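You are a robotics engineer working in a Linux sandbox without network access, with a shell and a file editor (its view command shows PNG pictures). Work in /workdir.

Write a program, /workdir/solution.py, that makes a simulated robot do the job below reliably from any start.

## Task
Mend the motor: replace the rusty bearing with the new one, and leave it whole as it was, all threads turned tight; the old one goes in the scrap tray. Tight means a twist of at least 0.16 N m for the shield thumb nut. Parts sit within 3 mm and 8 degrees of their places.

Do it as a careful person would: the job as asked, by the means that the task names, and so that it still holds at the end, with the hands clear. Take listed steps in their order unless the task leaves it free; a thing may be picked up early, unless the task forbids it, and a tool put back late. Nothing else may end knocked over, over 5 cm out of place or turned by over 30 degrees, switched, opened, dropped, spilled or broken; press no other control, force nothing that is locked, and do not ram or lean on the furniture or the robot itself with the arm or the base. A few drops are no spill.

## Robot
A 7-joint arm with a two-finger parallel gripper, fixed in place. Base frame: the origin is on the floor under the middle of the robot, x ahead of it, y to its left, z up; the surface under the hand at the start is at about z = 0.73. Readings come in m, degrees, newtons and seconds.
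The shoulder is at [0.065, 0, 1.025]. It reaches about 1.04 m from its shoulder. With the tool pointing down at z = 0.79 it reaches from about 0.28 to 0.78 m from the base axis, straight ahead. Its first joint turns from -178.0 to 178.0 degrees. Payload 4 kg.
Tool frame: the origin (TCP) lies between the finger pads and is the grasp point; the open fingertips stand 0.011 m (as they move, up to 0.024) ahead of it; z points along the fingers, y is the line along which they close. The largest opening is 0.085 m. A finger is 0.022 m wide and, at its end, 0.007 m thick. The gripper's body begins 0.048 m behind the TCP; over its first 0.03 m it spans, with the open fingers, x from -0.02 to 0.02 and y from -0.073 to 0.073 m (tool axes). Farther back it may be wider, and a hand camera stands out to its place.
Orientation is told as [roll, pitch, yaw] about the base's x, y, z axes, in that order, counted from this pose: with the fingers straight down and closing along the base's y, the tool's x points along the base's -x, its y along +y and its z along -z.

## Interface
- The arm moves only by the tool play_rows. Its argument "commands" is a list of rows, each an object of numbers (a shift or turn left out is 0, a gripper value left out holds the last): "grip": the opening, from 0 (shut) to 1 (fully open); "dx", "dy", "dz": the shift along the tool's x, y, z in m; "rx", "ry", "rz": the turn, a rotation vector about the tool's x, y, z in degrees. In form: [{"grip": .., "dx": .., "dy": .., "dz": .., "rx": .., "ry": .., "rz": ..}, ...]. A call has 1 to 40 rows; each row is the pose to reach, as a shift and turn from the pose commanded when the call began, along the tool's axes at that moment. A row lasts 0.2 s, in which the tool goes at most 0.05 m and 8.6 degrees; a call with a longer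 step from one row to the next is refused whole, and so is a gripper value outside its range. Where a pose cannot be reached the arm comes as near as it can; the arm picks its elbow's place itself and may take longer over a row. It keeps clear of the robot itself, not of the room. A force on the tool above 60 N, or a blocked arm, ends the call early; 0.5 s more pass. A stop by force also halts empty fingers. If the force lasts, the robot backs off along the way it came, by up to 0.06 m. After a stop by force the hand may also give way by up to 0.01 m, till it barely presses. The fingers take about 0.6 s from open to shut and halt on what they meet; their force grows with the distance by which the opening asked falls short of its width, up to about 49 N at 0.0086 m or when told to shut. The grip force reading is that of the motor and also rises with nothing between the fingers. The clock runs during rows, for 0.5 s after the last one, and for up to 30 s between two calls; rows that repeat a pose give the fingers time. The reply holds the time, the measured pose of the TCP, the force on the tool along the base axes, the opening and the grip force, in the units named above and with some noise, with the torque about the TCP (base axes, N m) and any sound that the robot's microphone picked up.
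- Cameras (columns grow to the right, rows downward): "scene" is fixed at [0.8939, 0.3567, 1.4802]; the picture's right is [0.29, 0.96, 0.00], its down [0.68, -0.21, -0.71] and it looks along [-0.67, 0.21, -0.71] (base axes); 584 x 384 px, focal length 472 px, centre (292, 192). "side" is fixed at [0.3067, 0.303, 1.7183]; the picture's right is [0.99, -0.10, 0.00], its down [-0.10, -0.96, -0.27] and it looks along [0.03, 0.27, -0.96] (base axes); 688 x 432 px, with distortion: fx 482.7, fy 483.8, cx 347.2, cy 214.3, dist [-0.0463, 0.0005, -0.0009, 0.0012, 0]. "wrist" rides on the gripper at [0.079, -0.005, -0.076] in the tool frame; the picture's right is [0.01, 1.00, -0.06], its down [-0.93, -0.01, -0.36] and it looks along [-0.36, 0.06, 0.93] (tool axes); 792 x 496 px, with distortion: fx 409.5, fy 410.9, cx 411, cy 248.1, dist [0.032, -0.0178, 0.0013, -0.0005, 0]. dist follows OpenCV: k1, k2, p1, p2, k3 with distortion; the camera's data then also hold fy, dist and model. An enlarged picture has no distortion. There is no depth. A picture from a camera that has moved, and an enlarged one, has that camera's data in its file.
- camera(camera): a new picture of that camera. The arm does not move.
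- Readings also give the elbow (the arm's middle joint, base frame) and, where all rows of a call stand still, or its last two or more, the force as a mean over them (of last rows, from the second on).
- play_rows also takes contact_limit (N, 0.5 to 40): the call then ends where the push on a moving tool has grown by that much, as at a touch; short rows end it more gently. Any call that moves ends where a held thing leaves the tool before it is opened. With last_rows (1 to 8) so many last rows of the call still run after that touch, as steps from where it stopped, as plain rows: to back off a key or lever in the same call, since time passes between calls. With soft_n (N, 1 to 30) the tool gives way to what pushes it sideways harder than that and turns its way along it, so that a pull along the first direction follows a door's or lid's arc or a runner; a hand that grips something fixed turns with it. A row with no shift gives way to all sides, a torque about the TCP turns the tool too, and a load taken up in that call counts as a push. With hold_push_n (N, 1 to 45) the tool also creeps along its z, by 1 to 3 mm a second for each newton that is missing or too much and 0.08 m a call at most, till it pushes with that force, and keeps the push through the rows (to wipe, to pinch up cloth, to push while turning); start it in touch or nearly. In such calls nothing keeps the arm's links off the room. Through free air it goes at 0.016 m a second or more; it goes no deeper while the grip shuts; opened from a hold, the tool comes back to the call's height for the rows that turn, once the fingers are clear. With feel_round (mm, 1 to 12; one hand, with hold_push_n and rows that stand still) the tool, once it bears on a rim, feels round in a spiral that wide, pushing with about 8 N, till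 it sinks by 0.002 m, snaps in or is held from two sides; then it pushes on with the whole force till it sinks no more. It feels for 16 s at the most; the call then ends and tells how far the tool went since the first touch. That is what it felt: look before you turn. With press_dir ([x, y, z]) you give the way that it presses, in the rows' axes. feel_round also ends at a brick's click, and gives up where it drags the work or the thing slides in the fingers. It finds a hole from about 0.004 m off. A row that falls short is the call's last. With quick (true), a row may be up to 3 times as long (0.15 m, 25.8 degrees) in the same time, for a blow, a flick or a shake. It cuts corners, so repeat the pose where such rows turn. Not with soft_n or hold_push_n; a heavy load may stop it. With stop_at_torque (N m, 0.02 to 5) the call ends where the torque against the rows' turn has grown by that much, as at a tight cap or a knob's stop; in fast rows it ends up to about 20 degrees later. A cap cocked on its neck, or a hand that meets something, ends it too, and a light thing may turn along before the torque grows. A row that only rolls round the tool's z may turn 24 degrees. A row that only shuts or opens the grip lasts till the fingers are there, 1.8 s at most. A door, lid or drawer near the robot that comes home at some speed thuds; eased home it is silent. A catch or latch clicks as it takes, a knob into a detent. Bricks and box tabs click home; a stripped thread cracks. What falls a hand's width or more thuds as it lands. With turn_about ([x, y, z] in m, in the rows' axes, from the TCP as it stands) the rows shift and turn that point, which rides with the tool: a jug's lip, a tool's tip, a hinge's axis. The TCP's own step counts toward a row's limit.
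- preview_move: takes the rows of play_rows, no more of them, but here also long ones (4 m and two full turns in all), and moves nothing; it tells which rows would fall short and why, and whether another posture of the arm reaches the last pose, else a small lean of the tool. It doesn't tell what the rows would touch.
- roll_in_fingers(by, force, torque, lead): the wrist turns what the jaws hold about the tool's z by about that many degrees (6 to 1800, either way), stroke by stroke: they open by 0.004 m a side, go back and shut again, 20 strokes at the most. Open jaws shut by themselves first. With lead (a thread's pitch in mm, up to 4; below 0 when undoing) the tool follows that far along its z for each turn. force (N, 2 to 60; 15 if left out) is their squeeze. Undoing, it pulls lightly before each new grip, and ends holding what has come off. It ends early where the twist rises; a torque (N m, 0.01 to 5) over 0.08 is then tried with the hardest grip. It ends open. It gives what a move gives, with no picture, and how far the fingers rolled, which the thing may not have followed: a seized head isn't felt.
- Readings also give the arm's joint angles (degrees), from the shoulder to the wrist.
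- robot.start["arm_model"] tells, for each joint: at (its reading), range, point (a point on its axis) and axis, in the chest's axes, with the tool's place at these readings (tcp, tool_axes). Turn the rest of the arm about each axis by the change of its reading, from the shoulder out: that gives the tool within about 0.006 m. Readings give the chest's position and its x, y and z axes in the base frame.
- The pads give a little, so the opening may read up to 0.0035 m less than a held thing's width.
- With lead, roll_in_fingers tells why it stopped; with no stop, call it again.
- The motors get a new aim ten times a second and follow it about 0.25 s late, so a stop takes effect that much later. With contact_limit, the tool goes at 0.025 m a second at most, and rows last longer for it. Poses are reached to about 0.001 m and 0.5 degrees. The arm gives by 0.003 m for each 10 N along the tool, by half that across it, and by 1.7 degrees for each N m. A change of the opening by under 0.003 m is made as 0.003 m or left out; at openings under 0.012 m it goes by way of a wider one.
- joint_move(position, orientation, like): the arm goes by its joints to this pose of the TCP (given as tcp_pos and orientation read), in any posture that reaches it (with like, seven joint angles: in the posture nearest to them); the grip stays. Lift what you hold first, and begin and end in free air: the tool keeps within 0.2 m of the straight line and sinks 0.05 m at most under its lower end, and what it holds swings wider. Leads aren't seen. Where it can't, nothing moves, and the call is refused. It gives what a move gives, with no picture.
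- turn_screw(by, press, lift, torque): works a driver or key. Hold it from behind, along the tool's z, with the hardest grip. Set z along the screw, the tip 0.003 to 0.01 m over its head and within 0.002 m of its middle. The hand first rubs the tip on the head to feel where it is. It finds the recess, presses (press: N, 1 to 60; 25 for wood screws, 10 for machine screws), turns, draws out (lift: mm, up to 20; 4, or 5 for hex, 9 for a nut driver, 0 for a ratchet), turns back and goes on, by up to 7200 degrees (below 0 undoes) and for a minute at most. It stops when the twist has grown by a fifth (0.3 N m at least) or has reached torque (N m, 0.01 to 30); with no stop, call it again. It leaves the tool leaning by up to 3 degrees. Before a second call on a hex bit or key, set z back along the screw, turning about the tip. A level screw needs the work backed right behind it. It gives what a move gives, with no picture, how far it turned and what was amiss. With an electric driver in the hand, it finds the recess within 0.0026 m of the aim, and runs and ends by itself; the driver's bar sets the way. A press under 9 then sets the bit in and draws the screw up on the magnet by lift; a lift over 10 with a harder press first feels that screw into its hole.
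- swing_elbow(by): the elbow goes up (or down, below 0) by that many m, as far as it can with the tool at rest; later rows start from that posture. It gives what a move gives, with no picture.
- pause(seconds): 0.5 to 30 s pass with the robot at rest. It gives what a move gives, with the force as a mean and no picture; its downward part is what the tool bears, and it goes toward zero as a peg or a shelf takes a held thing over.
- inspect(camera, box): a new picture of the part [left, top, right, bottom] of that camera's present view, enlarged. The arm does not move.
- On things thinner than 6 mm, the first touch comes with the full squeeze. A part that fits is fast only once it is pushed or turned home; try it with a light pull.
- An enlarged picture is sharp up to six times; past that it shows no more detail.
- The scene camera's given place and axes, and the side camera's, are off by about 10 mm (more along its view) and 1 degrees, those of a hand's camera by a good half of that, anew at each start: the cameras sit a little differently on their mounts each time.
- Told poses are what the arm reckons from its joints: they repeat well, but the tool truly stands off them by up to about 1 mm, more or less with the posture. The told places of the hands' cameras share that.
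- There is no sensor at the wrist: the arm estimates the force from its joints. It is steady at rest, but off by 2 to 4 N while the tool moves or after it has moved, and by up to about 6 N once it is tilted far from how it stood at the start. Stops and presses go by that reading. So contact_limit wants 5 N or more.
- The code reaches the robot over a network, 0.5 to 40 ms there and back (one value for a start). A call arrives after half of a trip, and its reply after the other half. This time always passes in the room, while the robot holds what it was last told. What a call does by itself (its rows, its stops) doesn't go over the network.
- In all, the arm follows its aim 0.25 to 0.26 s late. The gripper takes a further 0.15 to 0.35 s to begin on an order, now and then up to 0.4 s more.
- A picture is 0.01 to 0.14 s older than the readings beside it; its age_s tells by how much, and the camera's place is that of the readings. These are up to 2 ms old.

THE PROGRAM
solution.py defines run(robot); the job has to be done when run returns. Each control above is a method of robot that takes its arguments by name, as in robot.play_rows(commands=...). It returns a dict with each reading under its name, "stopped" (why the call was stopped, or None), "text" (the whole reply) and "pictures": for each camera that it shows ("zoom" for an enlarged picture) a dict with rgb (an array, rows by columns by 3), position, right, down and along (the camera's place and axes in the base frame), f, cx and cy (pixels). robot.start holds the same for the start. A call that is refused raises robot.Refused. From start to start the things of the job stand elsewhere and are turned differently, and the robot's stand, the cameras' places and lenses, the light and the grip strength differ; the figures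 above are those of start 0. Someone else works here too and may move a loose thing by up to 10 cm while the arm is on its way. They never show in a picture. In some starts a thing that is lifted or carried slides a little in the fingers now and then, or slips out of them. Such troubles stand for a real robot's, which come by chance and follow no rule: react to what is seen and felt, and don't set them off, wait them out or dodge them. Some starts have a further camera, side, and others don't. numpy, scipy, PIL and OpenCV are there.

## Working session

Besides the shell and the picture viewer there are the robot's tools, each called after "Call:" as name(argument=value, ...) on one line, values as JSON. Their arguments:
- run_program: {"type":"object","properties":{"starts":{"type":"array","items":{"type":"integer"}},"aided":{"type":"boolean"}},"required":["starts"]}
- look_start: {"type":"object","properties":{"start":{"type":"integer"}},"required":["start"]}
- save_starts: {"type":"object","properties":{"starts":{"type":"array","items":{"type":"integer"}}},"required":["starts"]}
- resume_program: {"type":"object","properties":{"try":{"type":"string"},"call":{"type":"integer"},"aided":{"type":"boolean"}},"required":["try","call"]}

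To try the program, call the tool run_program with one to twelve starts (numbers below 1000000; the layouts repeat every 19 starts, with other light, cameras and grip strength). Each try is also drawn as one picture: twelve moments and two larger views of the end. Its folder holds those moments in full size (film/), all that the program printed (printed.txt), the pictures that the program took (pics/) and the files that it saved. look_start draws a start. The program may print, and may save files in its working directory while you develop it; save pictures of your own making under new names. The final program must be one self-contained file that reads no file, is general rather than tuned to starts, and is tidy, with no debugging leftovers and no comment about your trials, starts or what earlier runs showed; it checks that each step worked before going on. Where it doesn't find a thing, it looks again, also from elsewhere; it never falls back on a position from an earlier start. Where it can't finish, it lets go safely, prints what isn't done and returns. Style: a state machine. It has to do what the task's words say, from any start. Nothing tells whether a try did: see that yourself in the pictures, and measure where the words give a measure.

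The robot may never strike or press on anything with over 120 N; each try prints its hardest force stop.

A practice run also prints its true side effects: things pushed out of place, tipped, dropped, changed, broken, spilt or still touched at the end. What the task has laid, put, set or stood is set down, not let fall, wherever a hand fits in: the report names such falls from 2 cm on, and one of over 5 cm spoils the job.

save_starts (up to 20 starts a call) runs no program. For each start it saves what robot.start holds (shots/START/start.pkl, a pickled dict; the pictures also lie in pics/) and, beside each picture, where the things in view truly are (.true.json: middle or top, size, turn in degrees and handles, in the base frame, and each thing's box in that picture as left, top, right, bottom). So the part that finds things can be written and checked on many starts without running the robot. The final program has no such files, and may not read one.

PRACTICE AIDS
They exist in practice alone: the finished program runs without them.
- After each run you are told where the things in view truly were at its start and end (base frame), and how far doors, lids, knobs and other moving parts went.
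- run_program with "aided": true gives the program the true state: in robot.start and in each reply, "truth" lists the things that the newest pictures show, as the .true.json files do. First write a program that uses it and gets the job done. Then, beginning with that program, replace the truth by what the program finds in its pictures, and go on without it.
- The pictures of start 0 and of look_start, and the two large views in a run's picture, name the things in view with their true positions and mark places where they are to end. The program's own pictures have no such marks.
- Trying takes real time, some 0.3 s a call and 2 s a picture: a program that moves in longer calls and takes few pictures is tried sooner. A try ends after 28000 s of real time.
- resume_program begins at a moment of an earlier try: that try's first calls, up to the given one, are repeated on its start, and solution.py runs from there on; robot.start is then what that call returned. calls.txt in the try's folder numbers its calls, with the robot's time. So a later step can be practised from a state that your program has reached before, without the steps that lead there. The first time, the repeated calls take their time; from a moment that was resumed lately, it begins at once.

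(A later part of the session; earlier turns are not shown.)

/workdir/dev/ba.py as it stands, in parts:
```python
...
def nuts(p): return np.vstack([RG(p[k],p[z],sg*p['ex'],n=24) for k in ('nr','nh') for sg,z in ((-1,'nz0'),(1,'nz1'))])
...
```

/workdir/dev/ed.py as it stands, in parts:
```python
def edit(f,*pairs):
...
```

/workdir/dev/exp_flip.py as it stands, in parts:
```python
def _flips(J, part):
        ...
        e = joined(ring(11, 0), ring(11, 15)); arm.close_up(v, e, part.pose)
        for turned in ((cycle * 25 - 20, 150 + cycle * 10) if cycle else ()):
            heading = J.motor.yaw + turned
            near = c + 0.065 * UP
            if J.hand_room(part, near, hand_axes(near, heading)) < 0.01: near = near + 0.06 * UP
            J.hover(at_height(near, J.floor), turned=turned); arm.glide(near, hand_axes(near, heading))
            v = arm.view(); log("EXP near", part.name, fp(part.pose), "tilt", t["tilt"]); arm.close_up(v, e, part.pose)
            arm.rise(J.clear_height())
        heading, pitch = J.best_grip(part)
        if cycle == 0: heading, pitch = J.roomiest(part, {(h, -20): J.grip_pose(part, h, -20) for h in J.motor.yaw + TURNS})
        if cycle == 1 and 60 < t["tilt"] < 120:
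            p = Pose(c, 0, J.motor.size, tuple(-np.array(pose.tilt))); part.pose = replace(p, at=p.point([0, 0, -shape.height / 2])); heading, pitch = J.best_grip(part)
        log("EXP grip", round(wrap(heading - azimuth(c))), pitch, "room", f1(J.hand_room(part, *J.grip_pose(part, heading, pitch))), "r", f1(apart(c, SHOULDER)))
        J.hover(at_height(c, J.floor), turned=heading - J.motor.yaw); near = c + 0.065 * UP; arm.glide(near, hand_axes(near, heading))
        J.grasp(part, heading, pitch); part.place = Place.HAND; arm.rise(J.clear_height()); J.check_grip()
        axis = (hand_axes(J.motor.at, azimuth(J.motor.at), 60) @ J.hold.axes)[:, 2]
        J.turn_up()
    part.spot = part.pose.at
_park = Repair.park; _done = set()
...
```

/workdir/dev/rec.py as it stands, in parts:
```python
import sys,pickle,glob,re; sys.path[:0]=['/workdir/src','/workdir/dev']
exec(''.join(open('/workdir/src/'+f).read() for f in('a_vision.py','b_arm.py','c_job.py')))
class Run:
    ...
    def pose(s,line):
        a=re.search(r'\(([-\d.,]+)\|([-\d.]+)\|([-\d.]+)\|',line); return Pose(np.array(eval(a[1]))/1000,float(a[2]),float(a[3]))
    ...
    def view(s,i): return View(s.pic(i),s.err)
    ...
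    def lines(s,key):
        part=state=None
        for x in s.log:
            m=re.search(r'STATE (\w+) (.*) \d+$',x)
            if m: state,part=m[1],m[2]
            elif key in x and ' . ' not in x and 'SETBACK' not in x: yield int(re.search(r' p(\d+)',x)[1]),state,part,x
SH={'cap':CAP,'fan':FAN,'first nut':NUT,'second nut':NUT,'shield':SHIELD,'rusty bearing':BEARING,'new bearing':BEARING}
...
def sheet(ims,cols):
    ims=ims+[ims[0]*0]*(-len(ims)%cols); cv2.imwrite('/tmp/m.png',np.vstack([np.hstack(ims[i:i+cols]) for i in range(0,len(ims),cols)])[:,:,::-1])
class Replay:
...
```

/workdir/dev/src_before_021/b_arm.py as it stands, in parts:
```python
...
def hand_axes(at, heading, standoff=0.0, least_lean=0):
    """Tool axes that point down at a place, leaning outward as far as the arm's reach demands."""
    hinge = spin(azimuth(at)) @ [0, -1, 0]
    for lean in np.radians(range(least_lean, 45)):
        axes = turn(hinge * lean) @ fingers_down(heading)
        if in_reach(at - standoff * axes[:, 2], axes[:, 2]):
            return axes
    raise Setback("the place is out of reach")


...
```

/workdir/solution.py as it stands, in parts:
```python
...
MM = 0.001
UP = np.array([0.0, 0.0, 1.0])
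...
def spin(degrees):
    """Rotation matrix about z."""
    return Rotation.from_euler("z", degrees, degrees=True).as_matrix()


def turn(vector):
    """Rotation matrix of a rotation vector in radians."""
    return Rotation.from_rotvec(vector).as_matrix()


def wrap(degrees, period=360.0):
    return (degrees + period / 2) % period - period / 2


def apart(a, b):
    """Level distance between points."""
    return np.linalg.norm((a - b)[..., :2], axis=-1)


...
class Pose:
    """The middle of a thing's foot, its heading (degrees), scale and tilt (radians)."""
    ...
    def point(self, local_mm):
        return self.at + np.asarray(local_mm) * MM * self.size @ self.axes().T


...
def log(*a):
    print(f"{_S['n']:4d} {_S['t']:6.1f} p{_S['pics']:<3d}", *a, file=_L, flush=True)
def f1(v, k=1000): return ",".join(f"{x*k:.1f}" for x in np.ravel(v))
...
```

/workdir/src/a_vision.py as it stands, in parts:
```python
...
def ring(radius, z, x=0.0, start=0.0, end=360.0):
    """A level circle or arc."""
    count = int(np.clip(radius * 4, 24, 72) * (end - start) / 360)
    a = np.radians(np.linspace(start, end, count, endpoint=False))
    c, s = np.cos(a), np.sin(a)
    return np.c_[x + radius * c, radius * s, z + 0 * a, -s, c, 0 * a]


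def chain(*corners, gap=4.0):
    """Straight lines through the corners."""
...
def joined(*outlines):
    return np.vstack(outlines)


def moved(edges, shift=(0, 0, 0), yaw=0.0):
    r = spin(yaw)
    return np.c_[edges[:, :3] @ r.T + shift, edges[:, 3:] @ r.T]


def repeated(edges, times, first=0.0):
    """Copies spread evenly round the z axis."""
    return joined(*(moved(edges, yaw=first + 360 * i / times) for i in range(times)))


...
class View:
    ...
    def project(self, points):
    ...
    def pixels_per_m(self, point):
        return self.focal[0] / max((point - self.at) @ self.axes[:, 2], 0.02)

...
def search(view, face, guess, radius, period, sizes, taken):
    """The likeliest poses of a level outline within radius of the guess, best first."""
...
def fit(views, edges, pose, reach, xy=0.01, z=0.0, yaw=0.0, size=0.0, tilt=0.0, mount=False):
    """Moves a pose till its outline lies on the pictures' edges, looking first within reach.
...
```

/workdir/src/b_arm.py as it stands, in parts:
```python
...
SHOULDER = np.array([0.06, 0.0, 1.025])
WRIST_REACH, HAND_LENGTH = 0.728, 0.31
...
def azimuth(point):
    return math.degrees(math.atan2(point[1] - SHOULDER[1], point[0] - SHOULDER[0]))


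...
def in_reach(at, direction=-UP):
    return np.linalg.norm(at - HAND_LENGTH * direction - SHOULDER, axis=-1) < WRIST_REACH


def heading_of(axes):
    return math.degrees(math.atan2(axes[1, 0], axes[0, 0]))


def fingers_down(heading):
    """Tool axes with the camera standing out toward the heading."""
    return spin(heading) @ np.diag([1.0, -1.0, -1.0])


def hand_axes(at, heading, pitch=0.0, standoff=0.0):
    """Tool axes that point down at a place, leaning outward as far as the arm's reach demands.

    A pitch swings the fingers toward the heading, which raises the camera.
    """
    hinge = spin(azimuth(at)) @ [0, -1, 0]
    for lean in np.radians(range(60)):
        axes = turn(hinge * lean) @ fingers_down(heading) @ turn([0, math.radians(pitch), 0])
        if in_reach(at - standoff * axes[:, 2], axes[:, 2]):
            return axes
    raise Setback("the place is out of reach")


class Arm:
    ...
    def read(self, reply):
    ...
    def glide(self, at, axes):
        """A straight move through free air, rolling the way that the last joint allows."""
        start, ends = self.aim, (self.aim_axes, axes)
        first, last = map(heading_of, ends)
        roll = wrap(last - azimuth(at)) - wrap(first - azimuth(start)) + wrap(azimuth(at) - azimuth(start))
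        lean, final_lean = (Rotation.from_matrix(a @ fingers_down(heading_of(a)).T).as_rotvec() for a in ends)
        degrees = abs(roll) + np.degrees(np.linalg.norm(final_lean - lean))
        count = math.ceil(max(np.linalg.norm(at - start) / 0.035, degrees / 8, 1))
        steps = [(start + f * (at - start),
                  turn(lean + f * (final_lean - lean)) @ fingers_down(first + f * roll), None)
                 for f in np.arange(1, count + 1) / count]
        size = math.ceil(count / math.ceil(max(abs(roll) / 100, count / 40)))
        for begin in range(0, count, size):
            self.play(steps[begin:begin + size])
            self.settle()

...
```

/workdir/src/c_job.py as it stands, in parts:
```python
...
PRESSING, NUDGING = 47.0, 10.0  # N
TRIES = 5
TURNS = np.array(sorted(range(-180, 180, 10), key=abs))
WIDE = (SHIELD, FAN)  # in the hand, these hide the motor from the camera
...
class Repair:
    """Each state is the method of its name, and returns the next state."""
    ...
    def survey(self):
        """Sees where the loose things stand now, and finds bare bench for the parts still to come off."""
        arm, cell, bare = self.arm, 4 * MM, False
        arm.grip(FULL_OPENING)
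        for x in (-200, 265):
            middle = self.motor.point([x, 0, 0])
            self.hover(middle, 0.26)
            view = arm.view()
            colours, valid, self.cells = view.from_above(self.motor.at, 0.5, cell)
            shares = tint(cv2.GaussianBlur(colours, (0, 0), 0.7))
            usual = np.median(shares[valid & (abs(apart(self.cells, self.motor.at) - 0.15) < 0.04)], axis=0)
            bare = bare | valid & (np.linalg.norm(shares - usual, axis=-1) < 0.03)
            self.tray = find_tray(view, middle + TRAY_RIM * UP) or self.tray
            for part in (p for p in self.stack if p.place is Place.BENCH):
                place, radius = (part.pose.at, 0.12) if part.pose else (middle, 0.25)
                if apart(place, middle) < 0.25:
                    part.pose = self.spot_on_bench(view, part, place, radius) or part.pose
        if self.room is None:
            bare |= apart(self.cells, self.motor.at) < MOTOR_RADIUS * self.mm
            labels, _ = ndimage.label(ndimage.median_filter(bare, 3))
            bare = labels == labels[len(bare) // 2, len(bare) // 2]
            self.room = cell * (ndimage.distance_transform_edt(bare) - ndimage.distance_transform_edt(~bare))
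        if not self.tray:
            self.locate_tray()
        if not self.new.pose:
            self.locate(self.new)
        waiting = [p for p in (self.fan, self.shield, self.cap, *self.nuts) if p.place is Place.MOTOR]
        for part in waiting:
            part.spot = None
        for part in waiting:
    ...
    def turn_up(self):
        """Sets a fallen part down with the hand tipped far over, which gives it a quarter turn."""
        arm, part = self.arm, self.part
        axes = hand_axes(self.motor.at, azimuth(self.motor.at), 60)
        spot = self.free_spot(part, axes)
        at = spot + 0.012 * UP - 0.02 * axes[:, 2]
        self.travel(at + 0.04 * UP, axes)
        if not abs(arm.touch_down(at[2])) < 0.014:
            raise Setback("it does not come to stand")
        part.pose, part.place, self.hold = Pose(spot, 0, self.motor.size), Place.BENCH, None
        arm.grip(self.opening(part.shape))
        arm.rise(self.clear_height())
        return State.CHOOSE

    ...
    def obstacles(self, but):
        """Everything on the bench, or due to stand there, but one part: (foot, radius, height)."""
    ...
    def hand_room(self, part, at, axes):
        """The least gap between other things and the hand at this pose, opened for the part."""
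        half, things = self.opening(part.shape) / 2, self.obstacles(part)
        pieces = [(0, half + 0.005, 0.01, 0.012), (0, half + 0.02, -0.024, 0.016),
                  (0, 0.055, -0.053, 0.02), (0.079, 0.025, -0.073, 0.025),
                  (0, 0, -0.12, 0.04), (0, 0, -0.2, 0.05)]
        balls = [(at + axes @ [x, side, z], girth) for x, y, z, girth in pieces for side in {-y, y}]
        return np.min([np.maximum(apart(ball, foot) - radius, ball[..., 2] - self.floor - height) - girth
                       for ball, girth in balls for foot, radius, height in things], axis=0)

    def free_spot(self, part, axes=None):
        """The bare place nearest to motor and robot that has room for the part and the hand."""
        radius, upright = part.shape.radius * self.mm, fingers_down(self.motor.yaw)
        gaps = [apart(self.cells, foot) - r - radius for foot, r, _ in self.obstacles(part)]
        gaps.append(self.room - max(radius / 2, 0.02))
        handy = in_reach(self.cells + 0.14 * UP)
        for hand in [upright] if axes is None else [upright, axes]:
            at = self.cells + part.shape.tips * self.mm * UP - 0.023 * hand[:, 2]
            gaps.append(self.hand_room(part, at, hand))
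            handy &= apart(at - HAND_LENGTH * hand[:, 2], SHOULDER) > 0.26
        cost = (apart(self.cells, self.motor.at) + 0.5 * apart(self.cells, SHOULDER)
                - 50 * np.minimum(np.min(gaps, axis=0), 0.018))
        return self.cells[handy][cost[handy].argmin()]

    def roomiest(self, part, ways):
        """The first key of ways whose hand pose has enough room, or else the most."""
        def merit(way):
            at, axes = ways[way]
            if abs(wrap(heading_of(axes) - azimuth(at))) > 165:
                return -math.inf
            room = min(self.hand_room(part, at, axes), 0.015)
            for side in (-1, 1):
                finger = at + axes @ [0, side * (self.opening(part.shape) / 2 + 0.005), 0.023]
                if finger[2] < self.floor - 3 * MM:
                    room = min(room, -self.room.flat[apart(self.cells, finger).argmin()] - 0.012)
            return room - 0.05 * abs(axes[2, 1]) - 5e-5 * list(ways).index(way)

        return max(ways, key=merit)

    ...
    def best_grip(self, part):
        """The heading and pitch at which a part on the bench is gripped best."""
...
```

```bash
cd /workdir/runs; grep EXP 021_start4*/log.txt | cut -c1-200; tail -12 021_start42/log.txt | cut -c1-190; awk '/STATE take_off cap/{f=1} /STATE park/{exit} f' 021_start47/log.txt | cut -c1-150 | tail -14; python3 - <<'E'
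import pickle
for s in (42,47):
    R=pickle.load(open(f'/workdir/runs/021_start{s}/rec.pkl','rb'))
    for n,k,r in R:
        if not isinstance(r,str) and 'orientation' in r and max(map(abs,r['orientation'][:2]))>30: print(s,n,r['joint angles'],r['tcp_pos'])
    print(R[-1][2]['text'][:400] if s==42 else '')
E
```

```text
021_start42/log.txt:  77   85.4 p24  EXP far cap (395.0,301.0,746.3|0.0|1.0257|0.0,0.0) tilt 0 moved 1.2
021_start42/log.txt:  78   85.4 p25  EXP grip -45 -20 room 24.3 r 450.4
021_start42/log.txt:  85  101.4 p25  EXP fail the move left the arm's reach
021_start47/log.txt:  82   87.3 p27  EXP far cap (358.0,621.0,737.0|0.0|1.0698|0.0,0.0) tilt 0 moved 2.8
021_start47/log.txt:  83   87.3 p28  EXP grip -80 -20 room 18.5 r 688.8
021_start47/log.txt: 104  122.3 p29  EXP far cap (422.9,528.8,747.6|0.0|1.0698|84.6,-20.4) tilt 87 moved 0.3
021_start47/log.txt: 109  125.5 p31  EXP near cap (422.9,528.8,747.6|0.0|1.0698|84.6,-20.4) tilt 87
021_start47/log.txt: 120  138.6 p33  EXP near cap (422.9,528.8,747.6|0.0|1.0698|84.6,-20.4) tilt 87
021_start47/log.txt: 122  140.1 p34  EXP grip -159 -20 room 3.4 r 633.8
021_start47/log.txt: 146  185.1 p35  EXP far cap (419.0,517.0,737.0|0.0|1.0698|0.0,-0.0) tilt 0 moved 4.5
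  77   85.4 p24  EXP far cap (395.0,301.0,746.3|0.0|1.0257|0.0,0.0) tilt 0 moved 1.2
  78   85.4 p25  EXP grip -45 -20 room 24.3 r 450.4
  79   86.5 p25      . play_ 2 395.1,301.3,928.1 o 0.0,-0.3,177.3 F -0.3,-0.5,-0.6 w 34.8 0.0 j3 6   
  80   87.9 p25      . play_ 4 395.2,300.9,819.1 o 0.0,-0.3,177.3 F -0.1,0.8,-0.5 w 34.8 0.1 j3 4   
  81   89.1 p25      . play_ 3 403.9,300.2,818.9 o 0.0,-20.0,177.1 F -1.2,-0.4,-0.9 w 34.8 0.0 j3 -2   
  82   91.5 p25      . play_ 9 403.4,300.6,774.4 o -0.1,-20.0,177.2 F 0.0,1.5,-0.6 w 34.8 0.2 j3 -2   
  83   92.8 p25      . play_ 1 403.2,300.5,774.2 o -0.1,-19.9,177.2 F -0.2,1.7,-0.8 w 22.3 89.5 j3 -2   
  84   94.5 p25      . play_ 6 403.0,300.7,933.6 o 0.0,-19.9,177.2 F -0.6,0.4,-1.1 w 22.3 89.1 j3 -2   
  84   94.5 p25  STATE turn_up cap 87
  85  101.4 p25      . play_ 17 81.7,416.0,933.2 o -18.2,41.7,-140.2 F -0.1,1.5,-0.6 w 22.3 89.6 j3 -68   
  85  101.4 p25  SETBACK turn_up the move left the arm's reach
  85  101.4 p25  EXP fail the move left the arm's reach
  46   51.9 p17      . play_ 1 464.8,608.9,997.0 o -9.3,7.5,-176.1 F -0.2,0.6,1.3 w 35.6 0.1 j3 12   
  47   54.0 p17      . play_ 8 212.0,632.4,924.0 o 0.2,0.2,-175.3 F 0.2,0.3,0.4 w 35.6 0.0 j3 14   
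  48   55.0 p17      . pause 0 212.3,632.8,924.8 o 0.1,0.1,-175.3 F 0.4,0.2,1.2 w 35.6 0.1 j3 14   
  50   55.0 p19    locate_motor (212.4,633.0,736.2|4.5|1.0698|0.0,0.0) [('213.0,633.0,803.0', 4.0, 0)]
  51   58.2 p19      . play_ 13 210.1,622.9,925.1 o 0.0,25.2,-103.5 F 0.0,0.6,0.4 w 35.6 0.0 j3 -4   
  52   60.3 p19      . play_ 8 209.9,622.9,887.8 o -0.1,25.0,-103.6 F 0.2,1.5,0.6 w 35.6 0.0 j3 -4   
  53   61.5 p19      . play_ 1 210.4,622.7,888.0 o -0.2,25.0,-103.7 F 1.9,1.0,1.6 w 23.2 80.7 j3 -4   
  54   62.5 p19      . pause 0 210.4,622.7,888.0 o -0.1,25.0,-103.7 F 2.4,1.0,1.8 w 23.2 80.6 j3 -4   
  56   62.5 p21    measure_hold foot -2.6,-0.0,30.5  seen -1.7,-0.5,28.0 axis 25.5,0.0 [('213.0,633.0,867.0', 5.0, 0)]
  57   63.5 p21      . play_ 2 210.5,622.7,888.2 o -0.3,24.8,-103.7 F 3.0,5.6,-9.3 w 23.2 80.5 j3 -4   
  58   64.2 p21      . play_ 1 210.5,622.7,888.2 o -0.4,24.7,-103.8 F 3.3,7.3,-13.4 w 23.2 80.6 j3 -4   
  59   64.9 p21      . play_ 1 210.7,622.2,888.3 o -0.5,24.6,-103.8 F 3.9,8.0,-16.7 w 23.2 80.7 j3 -4   
  60   66.3 p21      . play_ 1 210.2,623.1,904.8 o -0.1,25.0,-103.6 F 1.2,1.4,0.0 w 23.2 80.5 j3 -4  pop 
  61   67.0 p21      . play_ 1 209.8,622.8,930.6 o -0.1,25.0,-103.6 F 1.1,1.3,1.2 w 23.2 80.9 j3 -3   
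42 play_rows [55.3, 27.5, -67.5, 140.3, 102.0, 56.9, -153.1] [0.0817, 0.416, 0.9332]
t: 101.4
tcp_pos: [0.0817, 0.416, 0.9332]
orientation: [-18.2, 41.7, -140.2]
contact_force: [-0.1, 1.5, -0.6]
wrist_torque: [-0.22, -0.25, -0.5]
gripper_width: 0.0223
grip_force: 89.6
joint angles: [55.3, 27.5, -67.5, 140.3, 102.0, 56.9, -153.1]
elbow: [0.1751, 0.1498, 1.4009]
out of reach, approached as far as the arm can: row 14 (row 14: the arm would meet the robot's body; short by 0.02 m and 5
47 play_rows [5.5, 48.5, -51.2, 117.2, 12.2, -20.6, 34.7] [0.4171, 0.5043, 0.9298]
47 swing_elbow [27.2, 37.1, -17.2, 117.9, 47.3, -33.3, -13.4] [0.4168, 0.5041, 0.9298]
47 joint_move [27.1, 37.1, -17.3, 117.9, 47.3, -33.3, -13.3] [0.417, 0.5041, 0.9295]
47 play_rows [31.9, 55.9, -10.6, 117.8, 37.2, -49.1, 3.4] [0.4165, 0.5043, 0.7984]
47 play_rows [32.9, 60.9, -9.0, 116.4, 36.5, -52.7, 5.2] [0.4166, 0.5043, 0.7647]
47 play_rows [32.7, 61.7, -9.1, 116.3, 36.5, -53.4, 5.8] [0.4166, 0.5042, 0.7609]
47 play_rows [32.7, 61.7, -9.0, 116.3, 36.5, -53.4, 5.8] [0.4166, 0.5041, 0.7609]
47 play_rows [26.9, 38.1, -17.5, 118.1, 46.0, -34.1, -11.4] [0.417, 0.5043, 0.9235]
47 play_rows [26.9, 38.1, -17.5, 118.1, 46.0, -34.1, -11.4] [0.417, 0.5042, 0.9234]
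47 play_rows [24.8, 43.4, -31.4, 104.9, -15.3, 1.6, -40.5] [0.4186, 0.5113, 0.8613]
47 swing_elbow [35.0, 40.0, -15.6, 105.4, -83.8, 10.4, 22.8] [0.4182, 0.5117, 0.8613]
47 joint_move [34.9, 40.0, -15.6, 105.4, -83.8, 10.4, 22.8] [0.4183, 0.5117, 0.8613]
47 play_rows [58.7, 58.3, 26.5, 119.1, -138.8, 69.3, 156.8] [0.4171, 0.5043, 0.7983]
47 play_rows [57.6, 63.2, 24.5, 117.6, -141.5, 71.4, 159.5] [0.4163, 0.5043, 0.764]
47 play_rows [57.5, 64.1, 24.4, 117.2, -141.9, 71.8, 159.7] [0.4167, 0.5046, 0.758]
47 play_rows [57.5, 64.1, 24.4, 117.2, -141.9, 71.8, 159.7] [0.4167, 0.5046, 0.7579]
47 play_rows [60.0, 38.6, 28.9, 119.4, -124.3, 55.5, 143.8] [0.4164, 0.5045, 0.9245]
47 play_rows [59.9, 38.7, 28.9, 119.4, -124.3, 55.6, 143.9] [0.4167, 0.5046, 0.9242]
```

```bash
cd /workdir; cat > /tmp/e.py <<'E'
exec(open('/workdir/dev/ed.py').read())
edit('b_arm.py',
('''        degrees = abs(roll) + np.degrees(np.linalg.norm(final_lean - lean))
        count = math.ceil(max(np.linalg.norm(at - start) / 0.035, degrees / 8, 1))
''','''        tipping = math.degrees(np.linalg.norm(final_lean - lean))
        count = math.ceil(max(np.linalg.norm(at - start) / 0.035, (abs(roll) + tipping) / 8, 1))
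'''),
('max(abs(roll) / 100, count / 40)','max(abs(roll) / 100 + tipping / 50, count / 40)'),
('''def fingers_down(heading):
    """Tool axes with the camera standing out toward the heading."""
    return spin(heading) @ np.diag([1.0, -1.0, -1.0])
''','''def fingers_down(heading, pitch=0.0):
    """Tool axes with the camera standing out toward the heading; a pitch swings the fingers that way."""
    return spin(heading) @ np.diag([1.0, -1.0, -1.0]) @ turn([0, math.radians(pitch), 0])
'''),
('''demands.

    A pitch swings the fingers toward the heading, which raises the camera.
    """''','''demands."""'''),
('fingers_down(heading) @ turn([0, math.radians(pitch), 0])\n        if','fingers_down(heading, pitch)\n        if'))
edit('c_job.py',
('TRIES = 5\n','CELL = 4 * MM  # of the map of the bench\nTRIES = 5\n'),
('arm, cell, bare = self.arm, 4 * MM, False','arm, bare = self.arm, False'),
('self.motor.at, 0.5, cell)','self.motor.at, 0.5, CELL)'),
('self.room = cell * (','self.room = CELL * ('),
('''        axes = hand_axes(self.motor.at, azimuth(self.motor.at), 60)
        spot = self.free_spot(part, axes)
''','''        axes = min((fingers_down(heading, 60) for heading in range(0, 360, 20)),
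                   key=lambda hand: self.spot_costs(part, hand).min())
        spot = self.free_spot(part, axes)
'''),
('(0, 0, -0.12, 0.04), (0, 0, -0.2, 0.05)]','(0, 0, -0.12, 0.04), (0, 0, -0.2, 0.05), (0, 0, -0.3, 0.06)]'),
('    def free_spot(','    def roomiest(','''    def room_at(self, points):
        """How far the points lie inside the bare part of the bench."""
        index = np.clip(np.round((points - self.cells[0, 0]) / CELL), 0, len(self.room) - 1).astype(int)
        return self.room[index[..., 1], index[..., 0]]

    def spot_costs(self, part, axes):
        """How ill each cell suits for setting the part down with the hand in these axes."""
        radius, along = part.shape.radius * self.mm, axes[:, 2]
        at = self.cells + part.shape.tips * self.mm * UP - 0.023 * along
        gaps = [apart(self.cells, foot) - r - radius for foot, r, _ in self.obstacles(part)]
        gaps += [self.room - max(radius / 2, 0.02), self.room_at(at - 0.1 * along) + 0.05,
                 self.hand_room(part, at, axes)]
        cost = (apart(self.cells, self.motor.at) + 0.5 * apart(self.cells, SHOULDER)
                - 50 * np.minimum(np.min(gaps, axis=0), 0.018))
        wrist = (at - HAND_LENGTH * along - SHOULDER)[..., :2]
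        span = np.linalg.norm(wrist, axis=-1)
        handy = (span > 0.33 + 0.1 * math.hypot(*along[:2])) & (abs(wrist @ along[:2]) < 0.35 * span)
        return np.where(handy & in_reach(self.cells + 0.14 * UP, along), cost, np.inf)

    def free_spot(self, part, axes=None):
        """The bare place nearest to motor and robot that has room for the part and the hand."""
        costs = self.spot_costs(part, fingers_down(self.motor.yaw) if axes is None else axes)
        return self.cells[np.unravel_index(costs.argmin(), costs.shape)]

'''),
('-self.room.flat[apart(self.cells, finger).argmin()] - 0.012','-self.room_at(finger) - 0.012'))
E
python3 /tmp/e.py; python3 - <<'E'
s=open('/workdir/dev/exp_flip.py').read()
s=s.replace('''        axis = (hand_axes(J.motor.at, azimuth(J.motor.at), 60) @ J.hold.axes)[:, 2]
        J.turn_up()
''','''        held = J.hold.axes; J.turn_up(); axis = (arm.axes @ held)[:, 2]
        log("EXP put", f1(((part.pose.at - J.motor.at) @ J.motor.axes())[:2]), round(wrap(heading_of(arm.axes) - J.motor.yaw)), np.round(arm.joints))
''').replace("part.pose = replace(p, at=p.point([0, 0, -shape.height / 2])); heading, pitch = J.best_grip(part)","part.pose = replace(p, at=p.point([0, 0, -shape.height / 2])); heading, pitch = J.best_grip(part); log('EXP reversed', round(wrap(heading - math.degrees(math.atan2(axis[1], axis[0]))))); rev = True").replace("        heading, pitch = J.best_grip(part)\n","        heading, pitch = J.best_grip(part); rev = False\n").replace("axis = (arm.axes @ held)[:, 2]","axis = (arm.axes @ held)[:, 2] * (-1 if rev else 1)")
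open('/workdir/dev/exp_flip.py','w').write(s)
E
./build.sh; cat dev/exp_flip.py >> solution.py; echo 'EXP_PARTS=("cap","second nut"); EXP_STOP=False' >> solution.py; python3 -m py_compile solution.py; cd dev; cat > /tmp/t.py <<'E'
exec(open('/workdir/dev/rec.py').read())
import time
for n in ('019_start40','019_start42','019_start44','019_start47','019_start48','019_start58'):
    r=Run(n); J=Repair(Replay(r)); J.motor=r.motor
    st=np.arange(-125,126)*CELL; x,y=np.meshgrid(st,st); J.cells=np.stack([x,y,0*x],-1)+J.motor.at
    l=(J.cells-J.motor.at)@J.motor.axes(); bare=(abs(l[...,0])<.32)&(l[...,1]>-.165)&(l[...,1]<.145)
    J.room=CELL*(ndimage.distance_transform_edt(bare)-ndimage.distance_transform_edt(~bare))
    J.tray=Pose(J.motor.point([280,-96,21])); J.new.pose=Pose(J.motor.point([155,-97,0]))
    rel=lambda p:((p-J.motor.at)@J.motor.axes()*1000)[:2].round()
    for p in (J.fan,J.shield,J.cap,*J.nuts): p.spot=J.free_spot(p)
    t=time.time(); part=J.nuts[1]
    axes=min((fingers_down(h,60) for h in range(0,360,20)),key=lambda h:J.spot_costs(part,h).min()); s=J.free_spot(part,axes)
    print(n,[rel(p.spot).tolist() for p in J.stack[1:]],rel(s),round(wrap(heading_of(axes)-J.motor.yaw)),round(J.hand_room(part,s+.012*UP-.02*axes[:,2],axes)*1000),round(time.time()-t,1))
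E
python3 /tmp/t.py
```

```text
1383 solution.py
019_start40 [[-199.0, 69.0], [137.0, -29.0], [178.0, -32.0], [-175.0, -105.0], [98.0, -128.0]] [ -57. -113.] 128 16 6.3
019_start42 [[-200.0, 71.0], [138.0, -34.0], [134.0, 50.0], [-179.0, -105.0], [98.0, -128.0]] [119. 102.] 143 18 5.9
019_start44 [[-199.0, 69.0], [-286.0, -109.0], [129.0, -47.0], [-177.0, -106.0], [102.0, -121.0]] [ -58. -116.] 135 18 6.1
019_start47 [[-198.0, 80.0], [141.0, -39.0], [182.0, -30.0], [-189.0, -102.0], [107.0, -121.0]] [ -62. -120.] 136 17 5.6
019_start48 [[-197.0, 60.0], [134.0, -23.0], [130.0, 42.0], [-172.0, -102.0], [94.0, -124.0]] [-37. -96.] 104 11 6.2
019_start58 [[-196.0, 73.0], [140.0, -33.0], [181.0, -36.0], [-177.0, -106.0], [99.0, -126.0]] [ -38. -127.] 145 20 5.7
```

Call:
run_program(starts=[42,43,44,46,48,58], aided=true)

```text
start 42: the program ran to its end; ended at 1257 s after 717 calls; force stops 0; side effects: none; picture: runs/022_start42/film.png
truly, at the start (base frame, m): new bearing middle [0.455, 0.327, 0.751], turned -3.0 degrees; motor end shield middle [0.303, 0.433, 0.814], turned -3.0 degrees; motor fan middle [0.303, 0.44, 0.841], turned -3.0 degrees; shield thumb nut middle [0.364, 0.43, 0.818], turned 11.0 degrees; shaft cap middle [0.303, 0.433, 0.871], turned -3.0 degrees; motor scrap top [0.585, 0.326, 0.75], turned -167.0 degrees; fan motor middle [0.303, 0.433, 0.81], turned -3.0 degrees; motor job board middle [0.302, 0.423, 0.741], turned -3.0 degrees; scrap tray middle [0.585, 0.326, 0.758], turned -167.0 degrees
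truly, at the end (base frame, m): new bearing middle [0.302, 0.433, 0.813], turned -3.0 degrees; motor end shield middle [0.302, 0.433, 0.814], turned -3.0 degrees; motor fan middle [0.303, 0.44, 0.841], turned -3.0 degrees; shield thumb nut middle [0.241, 0.436, 0.817], turned -120.0 degrees; shield thumb nut middle [0.364, 0.429, 0.817], turned -153.0 degrees; shaft cap middle [0.302, 0.433, 0.871], turned -32.0 degrees; rusty bearing middle [0.586, 0.325, 0.756], turned 103.0 degrees; motor scrap top [0.585, 0.325, 0.75], turned -167.0 degrees; fan motor middle [0.302, 0.433, 0.81], turned -3.0 degrees; motor job board middle [0.302, 0.423, 0.741], turned -3.0 degrees; motor leaflet middle [0.32, 0.752, 0.868], turned -3.0 degrees; scrap tray middle [0.585, 0.325, 0.758], turned -167.0 degrees
The motor is mended.
sim 1257.3 real 1728 calls 717 pics 130

start 43: the program ran to its end; ended at 1290 s after 715 calls; force stops 0; side effects: none; picture: runs/022_start43/film.png
truly, at the start (base frame, m): new bearing middle [0.352, 0.492, 0.749], turned 12.0 degrees; motor end shield middle [0.178, 0.554, 0.809], turned 12.0 degrees; motor fan middle [0.176, 0.56, 0.835], turned 12.0 degrees; shield thumb nut middle [0.235, 0.566, 0.814], turned 176.0 degrees; shaft cap middle [0.178, 0.554, 0.864], turned 12.0 degrees; motor scrap top [0.486, 0.514, 0.748], turned 4.0 degrees
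truly, at the end (base frame, m): new bearing middle [0.178, 0.554, 0.808], turned -1.0 degrees; motor end shield middle [0.178, 0.554, 0.809], turned 12.0 degrees; motor fan middle [0.176, 0.56, 0.835], turned 11.0 degrees; shield thumb nut middle [0.12, 0.542, 0.812], turned 6.0 degrees; shield thumb nut middle [0.235, 0.566, 0.812], turned 136.0 degrees; shaft cap middle [0.178, 0.554, 0.864], turned 8.0 degrees; rusty bearing middle [0.49, 0.515, 0.753], turned 93.0 degrees; motor scrap top [0.486, 0.514, 0.748], turned 4.0 degrees; fan motor middle [0.178, 0.554, 0.805], turned 12.0 degrees; motor job board middle [0.18, 0.545, 0.739], turned 12.0 degrees; motor leaflet middle [0.21, 0.912, 0.866], turned 5.0 degrees; scrap tray middle [0.486, 0.514, 0.755], turned 4.0 degrees
The motor is mended.
sim 1290.3 real 1831 calls 715 pics 133

start 44: the program ran to its end; ended at 1488 s after 868 calls; force stops 0; side effects: none; picture: runs/022_start44/film.png
truly, at the start (base frame, m): new bearing middle [0.525, 0.51, 0.748], turned 4.0 degrees; motor end shield middle [0.361, 0.596, 0.81], turned 4.0 degrees; motor fan middle [0.36, 0.603, 0.837], turned 4.0 degrees; shield thumb nut middle [0.3, 0.591, 0.813], turned 4.0 degrees; shield thumb nut middle [0.422, 0.601, 0.814], turned -16.0 degrees; shaft cap middle [0.361, 0.596, 0.867], turned 4.0 degrees; motor scrap top [0.657, 0.526, 0.748], turned -69.0 degrees; fan motor middle [0.361, 0.596, 0.806], turned 4.0 degrees; motor job board middle [0.362, 0.586, 0.737], turned 4.0 degrees
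truly, at the end (base frame, m): new bearing middle [0.361, 0.598, 0.809], turned 3.0 degrees; motor end shield middle [0.361, 0.598, 0.81], turned 3.0 degrees; motor fan middle [0.361, 0.605, 0.837], turned 3.0 degrees; shield thumb nut middle [0.3, 0.595, 0.813], turned 161.0 degrees; shield thumb nut middle [0.422, 0.601, 0.813], turned -107.0 degrees; shaft cap middle [0.361, 0.598, 0.867], turned 56.0 degrees; rusty bearing middle [0.654, 0.525, 0.753], turned 31.0 degrees; motor scrap top [0.657, 0.527, 0.748], turned -69.0 degrees; fan motor middle [0.361, 0.598, 0.806], turned 3.0 degrees; motor job board middle [0.362, 0.587, 0.737], turned 4.0 degrees; motor leaflet middle [0.268, 0.883, 0.864], turned 12.0 degrees; scrap tray middle [0.657, 0.527, 0.755], turned -69.0 degrees
MOUNT, cap: it does not go on
PARK, cap: it does not come to stand
The motor is mended.
sim 1488.5 real 2187 calls 868 pics 157

start 46: the program ran to its end; ended at 1264 s after 729 calls; force stops 0; side effects: none; picture: runs/022_start46/film.png
truly, at the start (base frame, m): new bearing middle [0.431, 0.47, 0.748], turned 13.0 degrees; motor end shield middle [0.264, 0.528, 0.806], turned 13.0 degrees; motor fan middle [0.263, 0.534, 0.831], turned 13.0 degrees; shield thumb nut middle [0.32, 0.541, 0.809], turned 13.0 degrees; shaft cap middle [0.264, 0.528, 0.86], turned 13.0 degrees; motor scrap top [0.545, 0.497, 0.747], turned 13.0 degrees; scrap tray middle [0.545, 0.497, 0.754], turned 13.0 degrees; fan motor middle [0.264, 0.528, 0.802], turned 13.0 degrees; motor job board middle [0.267, 0.519, 0.738], turned 13.0 degrees
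truly, at the end (base frame, m): new bearing middle [0.265, 0.529, 0.805], turned 13.0 degrees; motor end shield middle [0.266, 0.529, 0.806], turned 13.0 degrees; motor fan middle [0.264, 0.535, 0.831], turned 13.0 degrees; shield thumb nut middle [0.21, 0.516, 0.809], turned -122.0 degrees; shield thumb nut middle [0.321, 0.542, 0.809], turned 56.0 degrees; shaft cap middle [0.265, 0.529, 0.86], turned 130.0 degrees; rusty bearing middle [0.547, 0.497, 0.752], turned 103.0 degrees; motor scrap top [0.545, 0.497, 0.747], turned 13.0 degrees; fan motor middle [0.265, 0.529, 0.802], turned 13.0 degrees; motor job board middle [0.267, 0.519, 0.738], turned 13.0 degrees; motor leaflet middle [0.136, 0.803, 0.865], turned 6.0 degrees; scrap tray middle [0.545, 0.497, 0.754], turned 13.0 degrees
The motor is mended.
sim 1263.9 real 1751 calls 729 pics 141

start 48: the program ran to its end; ended at 1319 s after 758 calls; force stops 0; side effects: none; picture: runs/022_start48/film.png
truly, at the start (base frame, m): new bearing middle [0.191, -0.61, 0.753], turned -105.0 degrees; motor end shield middle [0.321, -0.492, 0.812], turned -105.0 degrees; motor fan middle [0.327, -0.493, 0.837], turned -105.0 degrees; shield thumb nut middle [0.336, -0.436, 0.815], turned -105.0 degrees; shaft cap middle [0.321, -0.492, 0.866], turned -105.0 degrees; motor scrap top [0.162, -0.722, 0.752], turned -105.0 degrees; blue shirt middle [0.62, -0.072, 0.785], its own corners (two of the hem, then the upper outer ends) [[0.604, -0.165, 0.745], [0.604, -0.057, 0.743], [0.725, -0.182, 0.753], [0.545, -0.124, 0.742]], the middle of its top edge [0.679, 0.027, 0.746], 12% lying open; washing basket middle [0.644, -0.069, 0.782], turned -15.0 degrees
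truly, at the end (base frame, m): new bearing middle [0.321, -0.49, 0.811], turned -106.0 degrees; motor end shield middle [0.321, -0.49, 0.812], turned -106.0 degrees; motor fan middle [0.327, -0.492, 0.837], turned -106.0 degrees; shield thumb nut middle [0.337, -0.434, 0.815], turned -60.0 degrees; shaft cap middle [0.321, -0.49, 0.866], turned 24.0 degrees; rusty bearing middle [0.161, -0.723, 0.757], turned -14.0 degrees; motor scrap top [0.162, -0.722, 0.752], turned -105.0 degrees; fan motor middle [0.321, -0.49, 0.808], turned -106.0 degrees; motor job board middle [0.312, -0.489, 0.743], turned -105.0 degrees; motor leaflet middle [0.62, -0.541, 0.87], turned -113.0 degrees; scrap tray middle [0.162, -0.722, 0.759], turned -105.0 degrees
SECURE, first nut: it does not come tight
The motor is mended.
sim 1319.2 real 1903 calls 758 pics 141

start 58: the program ran to its end; ended at 463 s after 290 calls; force stops 0; side effects: none; picture: runs/022_start58/film.png
truly, at the start (base frame, m): new bearing middle [0.235, 0.486, 0.745], turned 57.0 degrees; motor end shield middle [0.084, 0.636, 0.819], turned 15.0 degrees; motor fan middle [0.082, 0.643, 0.846], turned 15.0 degrees; shield thumb nut middle [0.143, 0.652, 0.822], turned 15.0 degrees; shaft cap middle [0.084, 0.636, 0.876], turned 15.0 degrees; motor scrap top [0.368, 0.616, 0.755], turned 15.0 degrees; fan motor middle [0.084, 0.636, 0.815], turned 15.0 degrees; motor job board middle [0.086, 0.627, 0.746], turned 15.0 degrees; scrap tray middle [0.368, 0.616, 0.762], turned 15.0 degrees
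truly, at the end (base frame, m): new bearing middle [0.235, 0.486, 0.745], turned 57.0 degrees; motor end shield middle [0.085, 0.635, 0.819], turned 13.0 degrees; motor fan middle [-0.07, 0.503, 0.774], turned 13.0 degrees; shield thumb nut middle [0.026, 0.62, 0.824], turned -40.0 degrees; shield thumb nut middle [0.133, 0.699, 0.766], turned 22.0 degrees; shaft cap middle [0.135, 0.527, 0.759], turned 105.0 degrees; rusty bearing middle [0.085, 0.635, 0.818], turned 13.0 degrees; motor scrap top [0.368, 0.616, 0.755], turned 15.0 degrees; fan motor middle [0.085, 0.635, 0.815], turned 13.0 degrees; motor job board middle [0.086, 0.627, 0.746], turned 15.0 degrees; scrap tray middle [0.368, 0.616, 0.762], turned 15.0 degrees; motor leaflet middle [0.111, 0.932, 0.873], turned 21.0 degrees
stopped by hook
sim 463.3 real 575 calls 290 pics 56
```

```bash
cd /workdir/runs; for s in 022*; do echo == $s; grep -E 'EXP (far|grip|rev|fail|put)' $s/log.txt | sed -E 's/.*EXP far (\w+).*tilt/\n\1 tilt/; s/.*EXP //; s/\[.*//' | tr '\n' '|' | sed 's/||/\n/g'; echo; done; for s in 022*; do echo $s $(grep -i -B1 -m3 ' snap' $s/log.txt | grep -o 'F [-0-9.,]*' | tr '\n' ' ') $(grep 'roll_' $s/log.txt | awk '{print $NF}'); done; tail -8 022_start58/log.txt | cut -c1-170
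```

```text
== 022_start42
|cap tilt 0 moved 1.2|grip -45 -20 room 24.4 r 450.4|put 29.5,-107.0 123 
cap tilt 90 moved 0.9|reversed 0|grip -111 -20 room 7.0 r 419.8|put 29.5,-107.0 123 
cap tilt 0 moved 5.7
second tilt 0 moved 0.3|grip -49 -20 room 16.8 r 544.6|put 123.5,86.6 143 
second tilt 90 moved 1.5|reversed 0|grip -94 -20 room 9.6 r 633.1|put 123.5,86.6 143 
second tilt 0 moved 4.8|
== 022_start43
|cap tilt 0 moved 1.1|grip -50 -20 room 24.1 r 513.5|put -3.5,-113.6 128 
cap tilt 90 moved 1.2|reversed 0|grip -113 -20 room 9.7 r 461.8|put -3.5,-113.6 128 
cap tilt 0 moved 6.0
second tilt 0 moved 0.5|grip -53 -20 room 17.0 r 607.5|put 131.2,77.9 128 
second tilt 90 moved 0.6|reversed 0|grip -111 -20 room 4.7 r 696.1|put 131.2,77.9 128 
second tilt 0 moved 2.7|
== 022_start44
|cap tilt 0 moved 0.6|grip -45 -20 room 23.2 r 635.6|put -56.9,-116.0 136 
cap tilt 90 moved 1.6|reversed 0|grip -102 -20 room -9.2 r 537.7|put -56.9,-116.0 135 
cap tilt 0 moved 5.4
second tilt 0 moved 1.2|grip 127 -20 room 15.9 r 457.5|put -262.1,-16.0 16 
second tilt 90 moved 0.6|reversed 0|grip 114 -20 room 2.0 r 561.4|put -262.1,-16.0 16 
second tilt 0 moved 5.1|
== 022_start46
|cap tilt 0 moved 1.2|grip -44 -20 room 17.9 r 631.4|put 26.0,-100.6 127 
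cap tilt 89 moved 1.2|reversed 0|grip -100 -20 room 5.0 r 503.6|put 26.0,-100.6 127 
cap tilt 0 moved 3.9
second tilt 0 moved 0.3|grip -68 -20 room 20.6 r 675.3|put 212.7,32.6 -33 
second tilt 90 moved 6.3|reversed 0|grip 104 -20 room 34.6 r 736.1|put 212.7,32.6 -33 
second tilt 0 moved 5.8|
== 022_start48
|cap tilt 0 moved 0.6|grip -53 -20 room 19.6 r 643.2|put -17.0,111.4 -35 
cap tilt 89 moved 2.3|reversed 0|grip 93 -20 room 4.3 r 624.8|put -17.0,111.4 -35 
cap tilt 0 moved 4.0
second tilt 0 moved 0.9|grip -77 -20 room 20.3 r 676.9|put 88.6,-88.7 84 
second tilt 90 moved 3.2|reversed 0|grip -125 -20 room 7.1 r 576.4|put 88.6,-88.7 84 
second tilt 0 moved 5.3|
== 022_start58
|cap tilt 0 moved 0.8|grip -59 -20 room 17.9 r 583.1|put 18.7,-116.6 145 
cap tilt 89 moved 0.6|reversed 0|grip -102 -20 room 4.4 r 533.9|put 18.7,-116.6 145 
cap tilt 0 moved 3.7
second tilt 0 moved 0.3|grip -62 -20 room 25.9 r 661.0|put 121.2,8.5 146 
second tilt 90 moved 8.8|reversed 0|grip -98 -20 room 3.7 r 677.2|fail stopped in row 6: the held thing left the tool; the commanded pose is now the measured one|
022_start42 F -3.1,-6.3,37.9 F -3.6,-7.7,42.8 8.0 9.0
022_start43 F -1.2,-6.5,20.9 F -1.1,-6.5,25.4 9.0 1.0
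022_start44 F -0.8,-1.8,8.6 F -1.5,-3.5,11.2 0.0 0.0
022_start46 F -1.8,-2.7,7.8 F -2.0,-3.6,11.0 1.0 0.0
022_start48 F -3.8,5.0,34.9 F -4.1,5.8,38.5 25.0 0.0 9.0
022_start58
 284  452.4 p56      . play_ 13 197.6,663.3,932.6 o -0.1,0.0,-107.3 F -0.6,-2.0,0.3 w 34.5 0.1 j3 13   
 285  455.3 p56      . play_ 12 197.7,663.1,933.1 o 0.0,-0.2,159.8 F -0.6,-0.3,1.1 w 34.5 0.0 j3 24   
 286  456.4 p56      . play_ 3 198.1,663.8,829.2 o 0.0,-0.3,160.0 F -1.3,0.2,1.2 w 34.5 0.0 j3 25   
 287  457.7 p56      . play_ 3 200.2,662.4,828.3 o -0.2,-20.0,159.9 F 0.4,-1.5,0.6 w 34.5 0.0 j3 15   
 288  460.2 p56      . play_ 10 200.5,662.2,780.8 o -0.2,-20.1,159.9 F 1.1,-1.0,1.8 w 34.5 0.0 j3 14   
 289  461.3 p56      . play_ 1 200.5,662.2,781.0 o -0.2,-20.1,159.9 F 1.1,-0.9,2.2 w 22.0 44.4 j3 14   
 290  463.3 p56      . play_ 6 200.9,661.8,932.9 o -0.2,-20.1,159.9 F -0.3,-1.0,0.4 w 0.0 33.9 j3 14 stopped in row 6: the held thing left the too thud 
 290  463.3 p56  EXP fail stopped in row 6: the held thing left the tool; the commanded pose is now the measured one
```

```bash
cd /workdir/dev; cat > /tmp/v.py <<'E'
exec(open('/workdir/dev/rec.py').read())
ims=[]
for n in (42,43,44,46,48,58):
    r=Run(f'022_start{n}')
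    for p,st,part,l in r.lines('EXP near'):
        v=r.view(p+1); a=re.search(r'\|([-\d.,]+)\)',l); pose=replace(r.pose(l),tilt=tuple(np.array(eval(a[1]))/57.3))
        c=v.project(pose.point([0,0,8])); k=v.pixels_per_m(pose.at)*0.02
        im=cv2.getRectSubPix(v.rgb.astype(np.uint8),(int(2*k),int(2*k)),tuple(map(float,c))); ims.append(cv2.resize(im,(190,190),interpolation=cv2.INTER_AREA))
sheet(ims,8)
E
python3 /tmp/v.py
```

```text
(no output)
```

View /tmp/m.png

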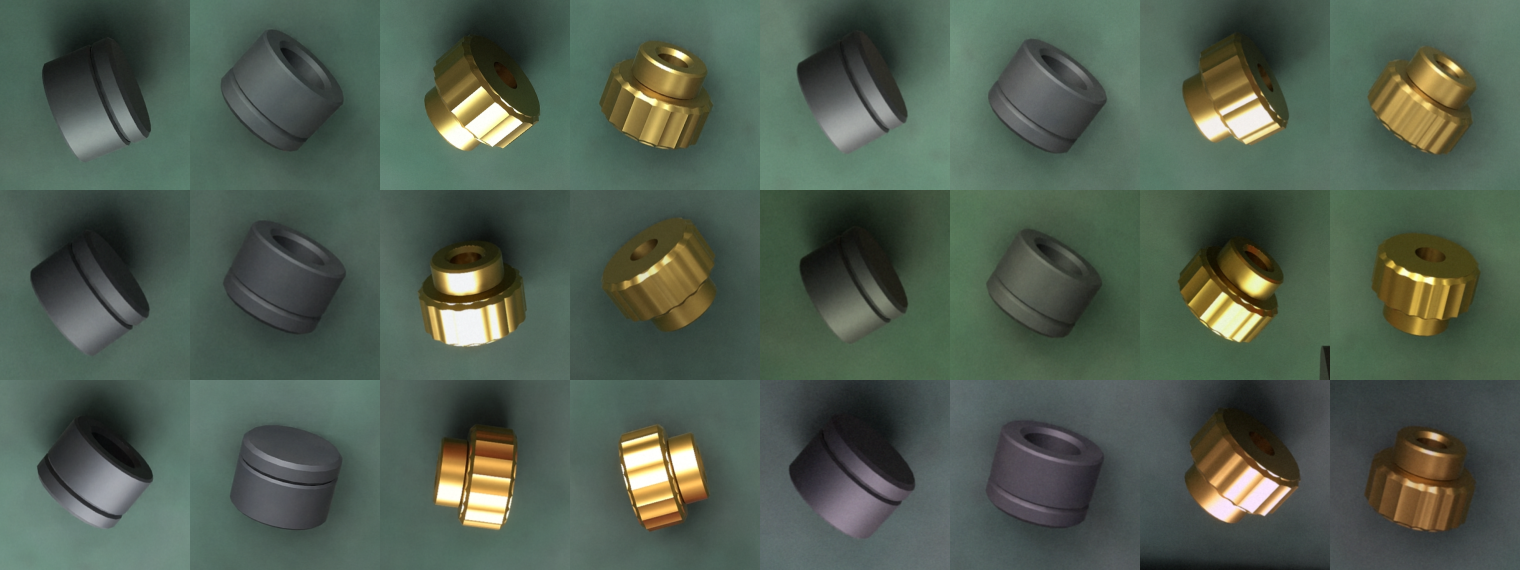

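```bash
cd /workdir/dev; cat > t_att.py <<'E'
exec(open('/workdir/dev/rec.py').read())
def data_exp():
    for n in (42,43,44,46,48,58):
        r=Run(f'022_start{n}')
        for key in ('EXP near','EXP far'):
            for p,st,part,l in r.lines(key):
                a=re.search(r'\|([-\d.,]+)\)',l); pose=replace(r.pose(l),tilt=tuple(np.array(eval(a[1]))/57.3))
                z=r.view(p+1) if p+1<len(r.P) and 'zoom' in r.P[p+1][1] else None
                yield n,key,part,r.view(p),z,pose,r
E
cat > /tmp/v.py <<'E'
exec(open('/workdir/dev/t_att.py').read())
ims=[]
for n,key,part,v,z,pose,r in data_exp():
    if key=='EXP near' and n in(42,48):
        B={'cap':((11,0.3,10.2),(11,11.6,14.2)),'second nut':((7,0.5,6),(10.8,6.8,15.2))}[part]
        eye=(z.at-pose.at)@pose.axes(); e=repeated(joined(*[chain((0,r_,a),(0,r_,b),gap=.5) for r_,a,b in B]),2,math.degrees(math.atan2(eye[1],eye[0])))
        arcs=moved(joined(*[ring(r_,h,0,-90,90) for r_,a,b in B for h in(a,b)]),yaw=math.degrees(math.atan2(eye[1],eye[0])))
        e=joined(e,arcs, SH[part].face if eye[2]>0 else ring(7,0) if part=='cap' else joined(ring(6.4,0),ring(3.4,0))); p=fit([z],e,pose,1.5*MM,tilt=.1)
        im=cv2.resize(z.rgb.astype(np.uint8),None,fx=2,fy=2)
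        for u in z.project(p.point(e[:,:3])): cv2.circle(im,tuple(((u*2+.5)*16).astype(int)),36,(255,0,0),-1,cv2.LINE_AA,4)
        c=z.project(pose.point([0,0,8]))*2; k=z.pixels_per_m(pose.at)*0.03
        ims.append(cv2.resize(cv2.getRectSubPix(im,(int(2*k),int(2*k)),tuple(map(float,c))),(360,360),interpolation=cv2.INTER_AREA))
sheet(ims,4)
E
python3 /tmp/v.py
```

```text
(no output)
```

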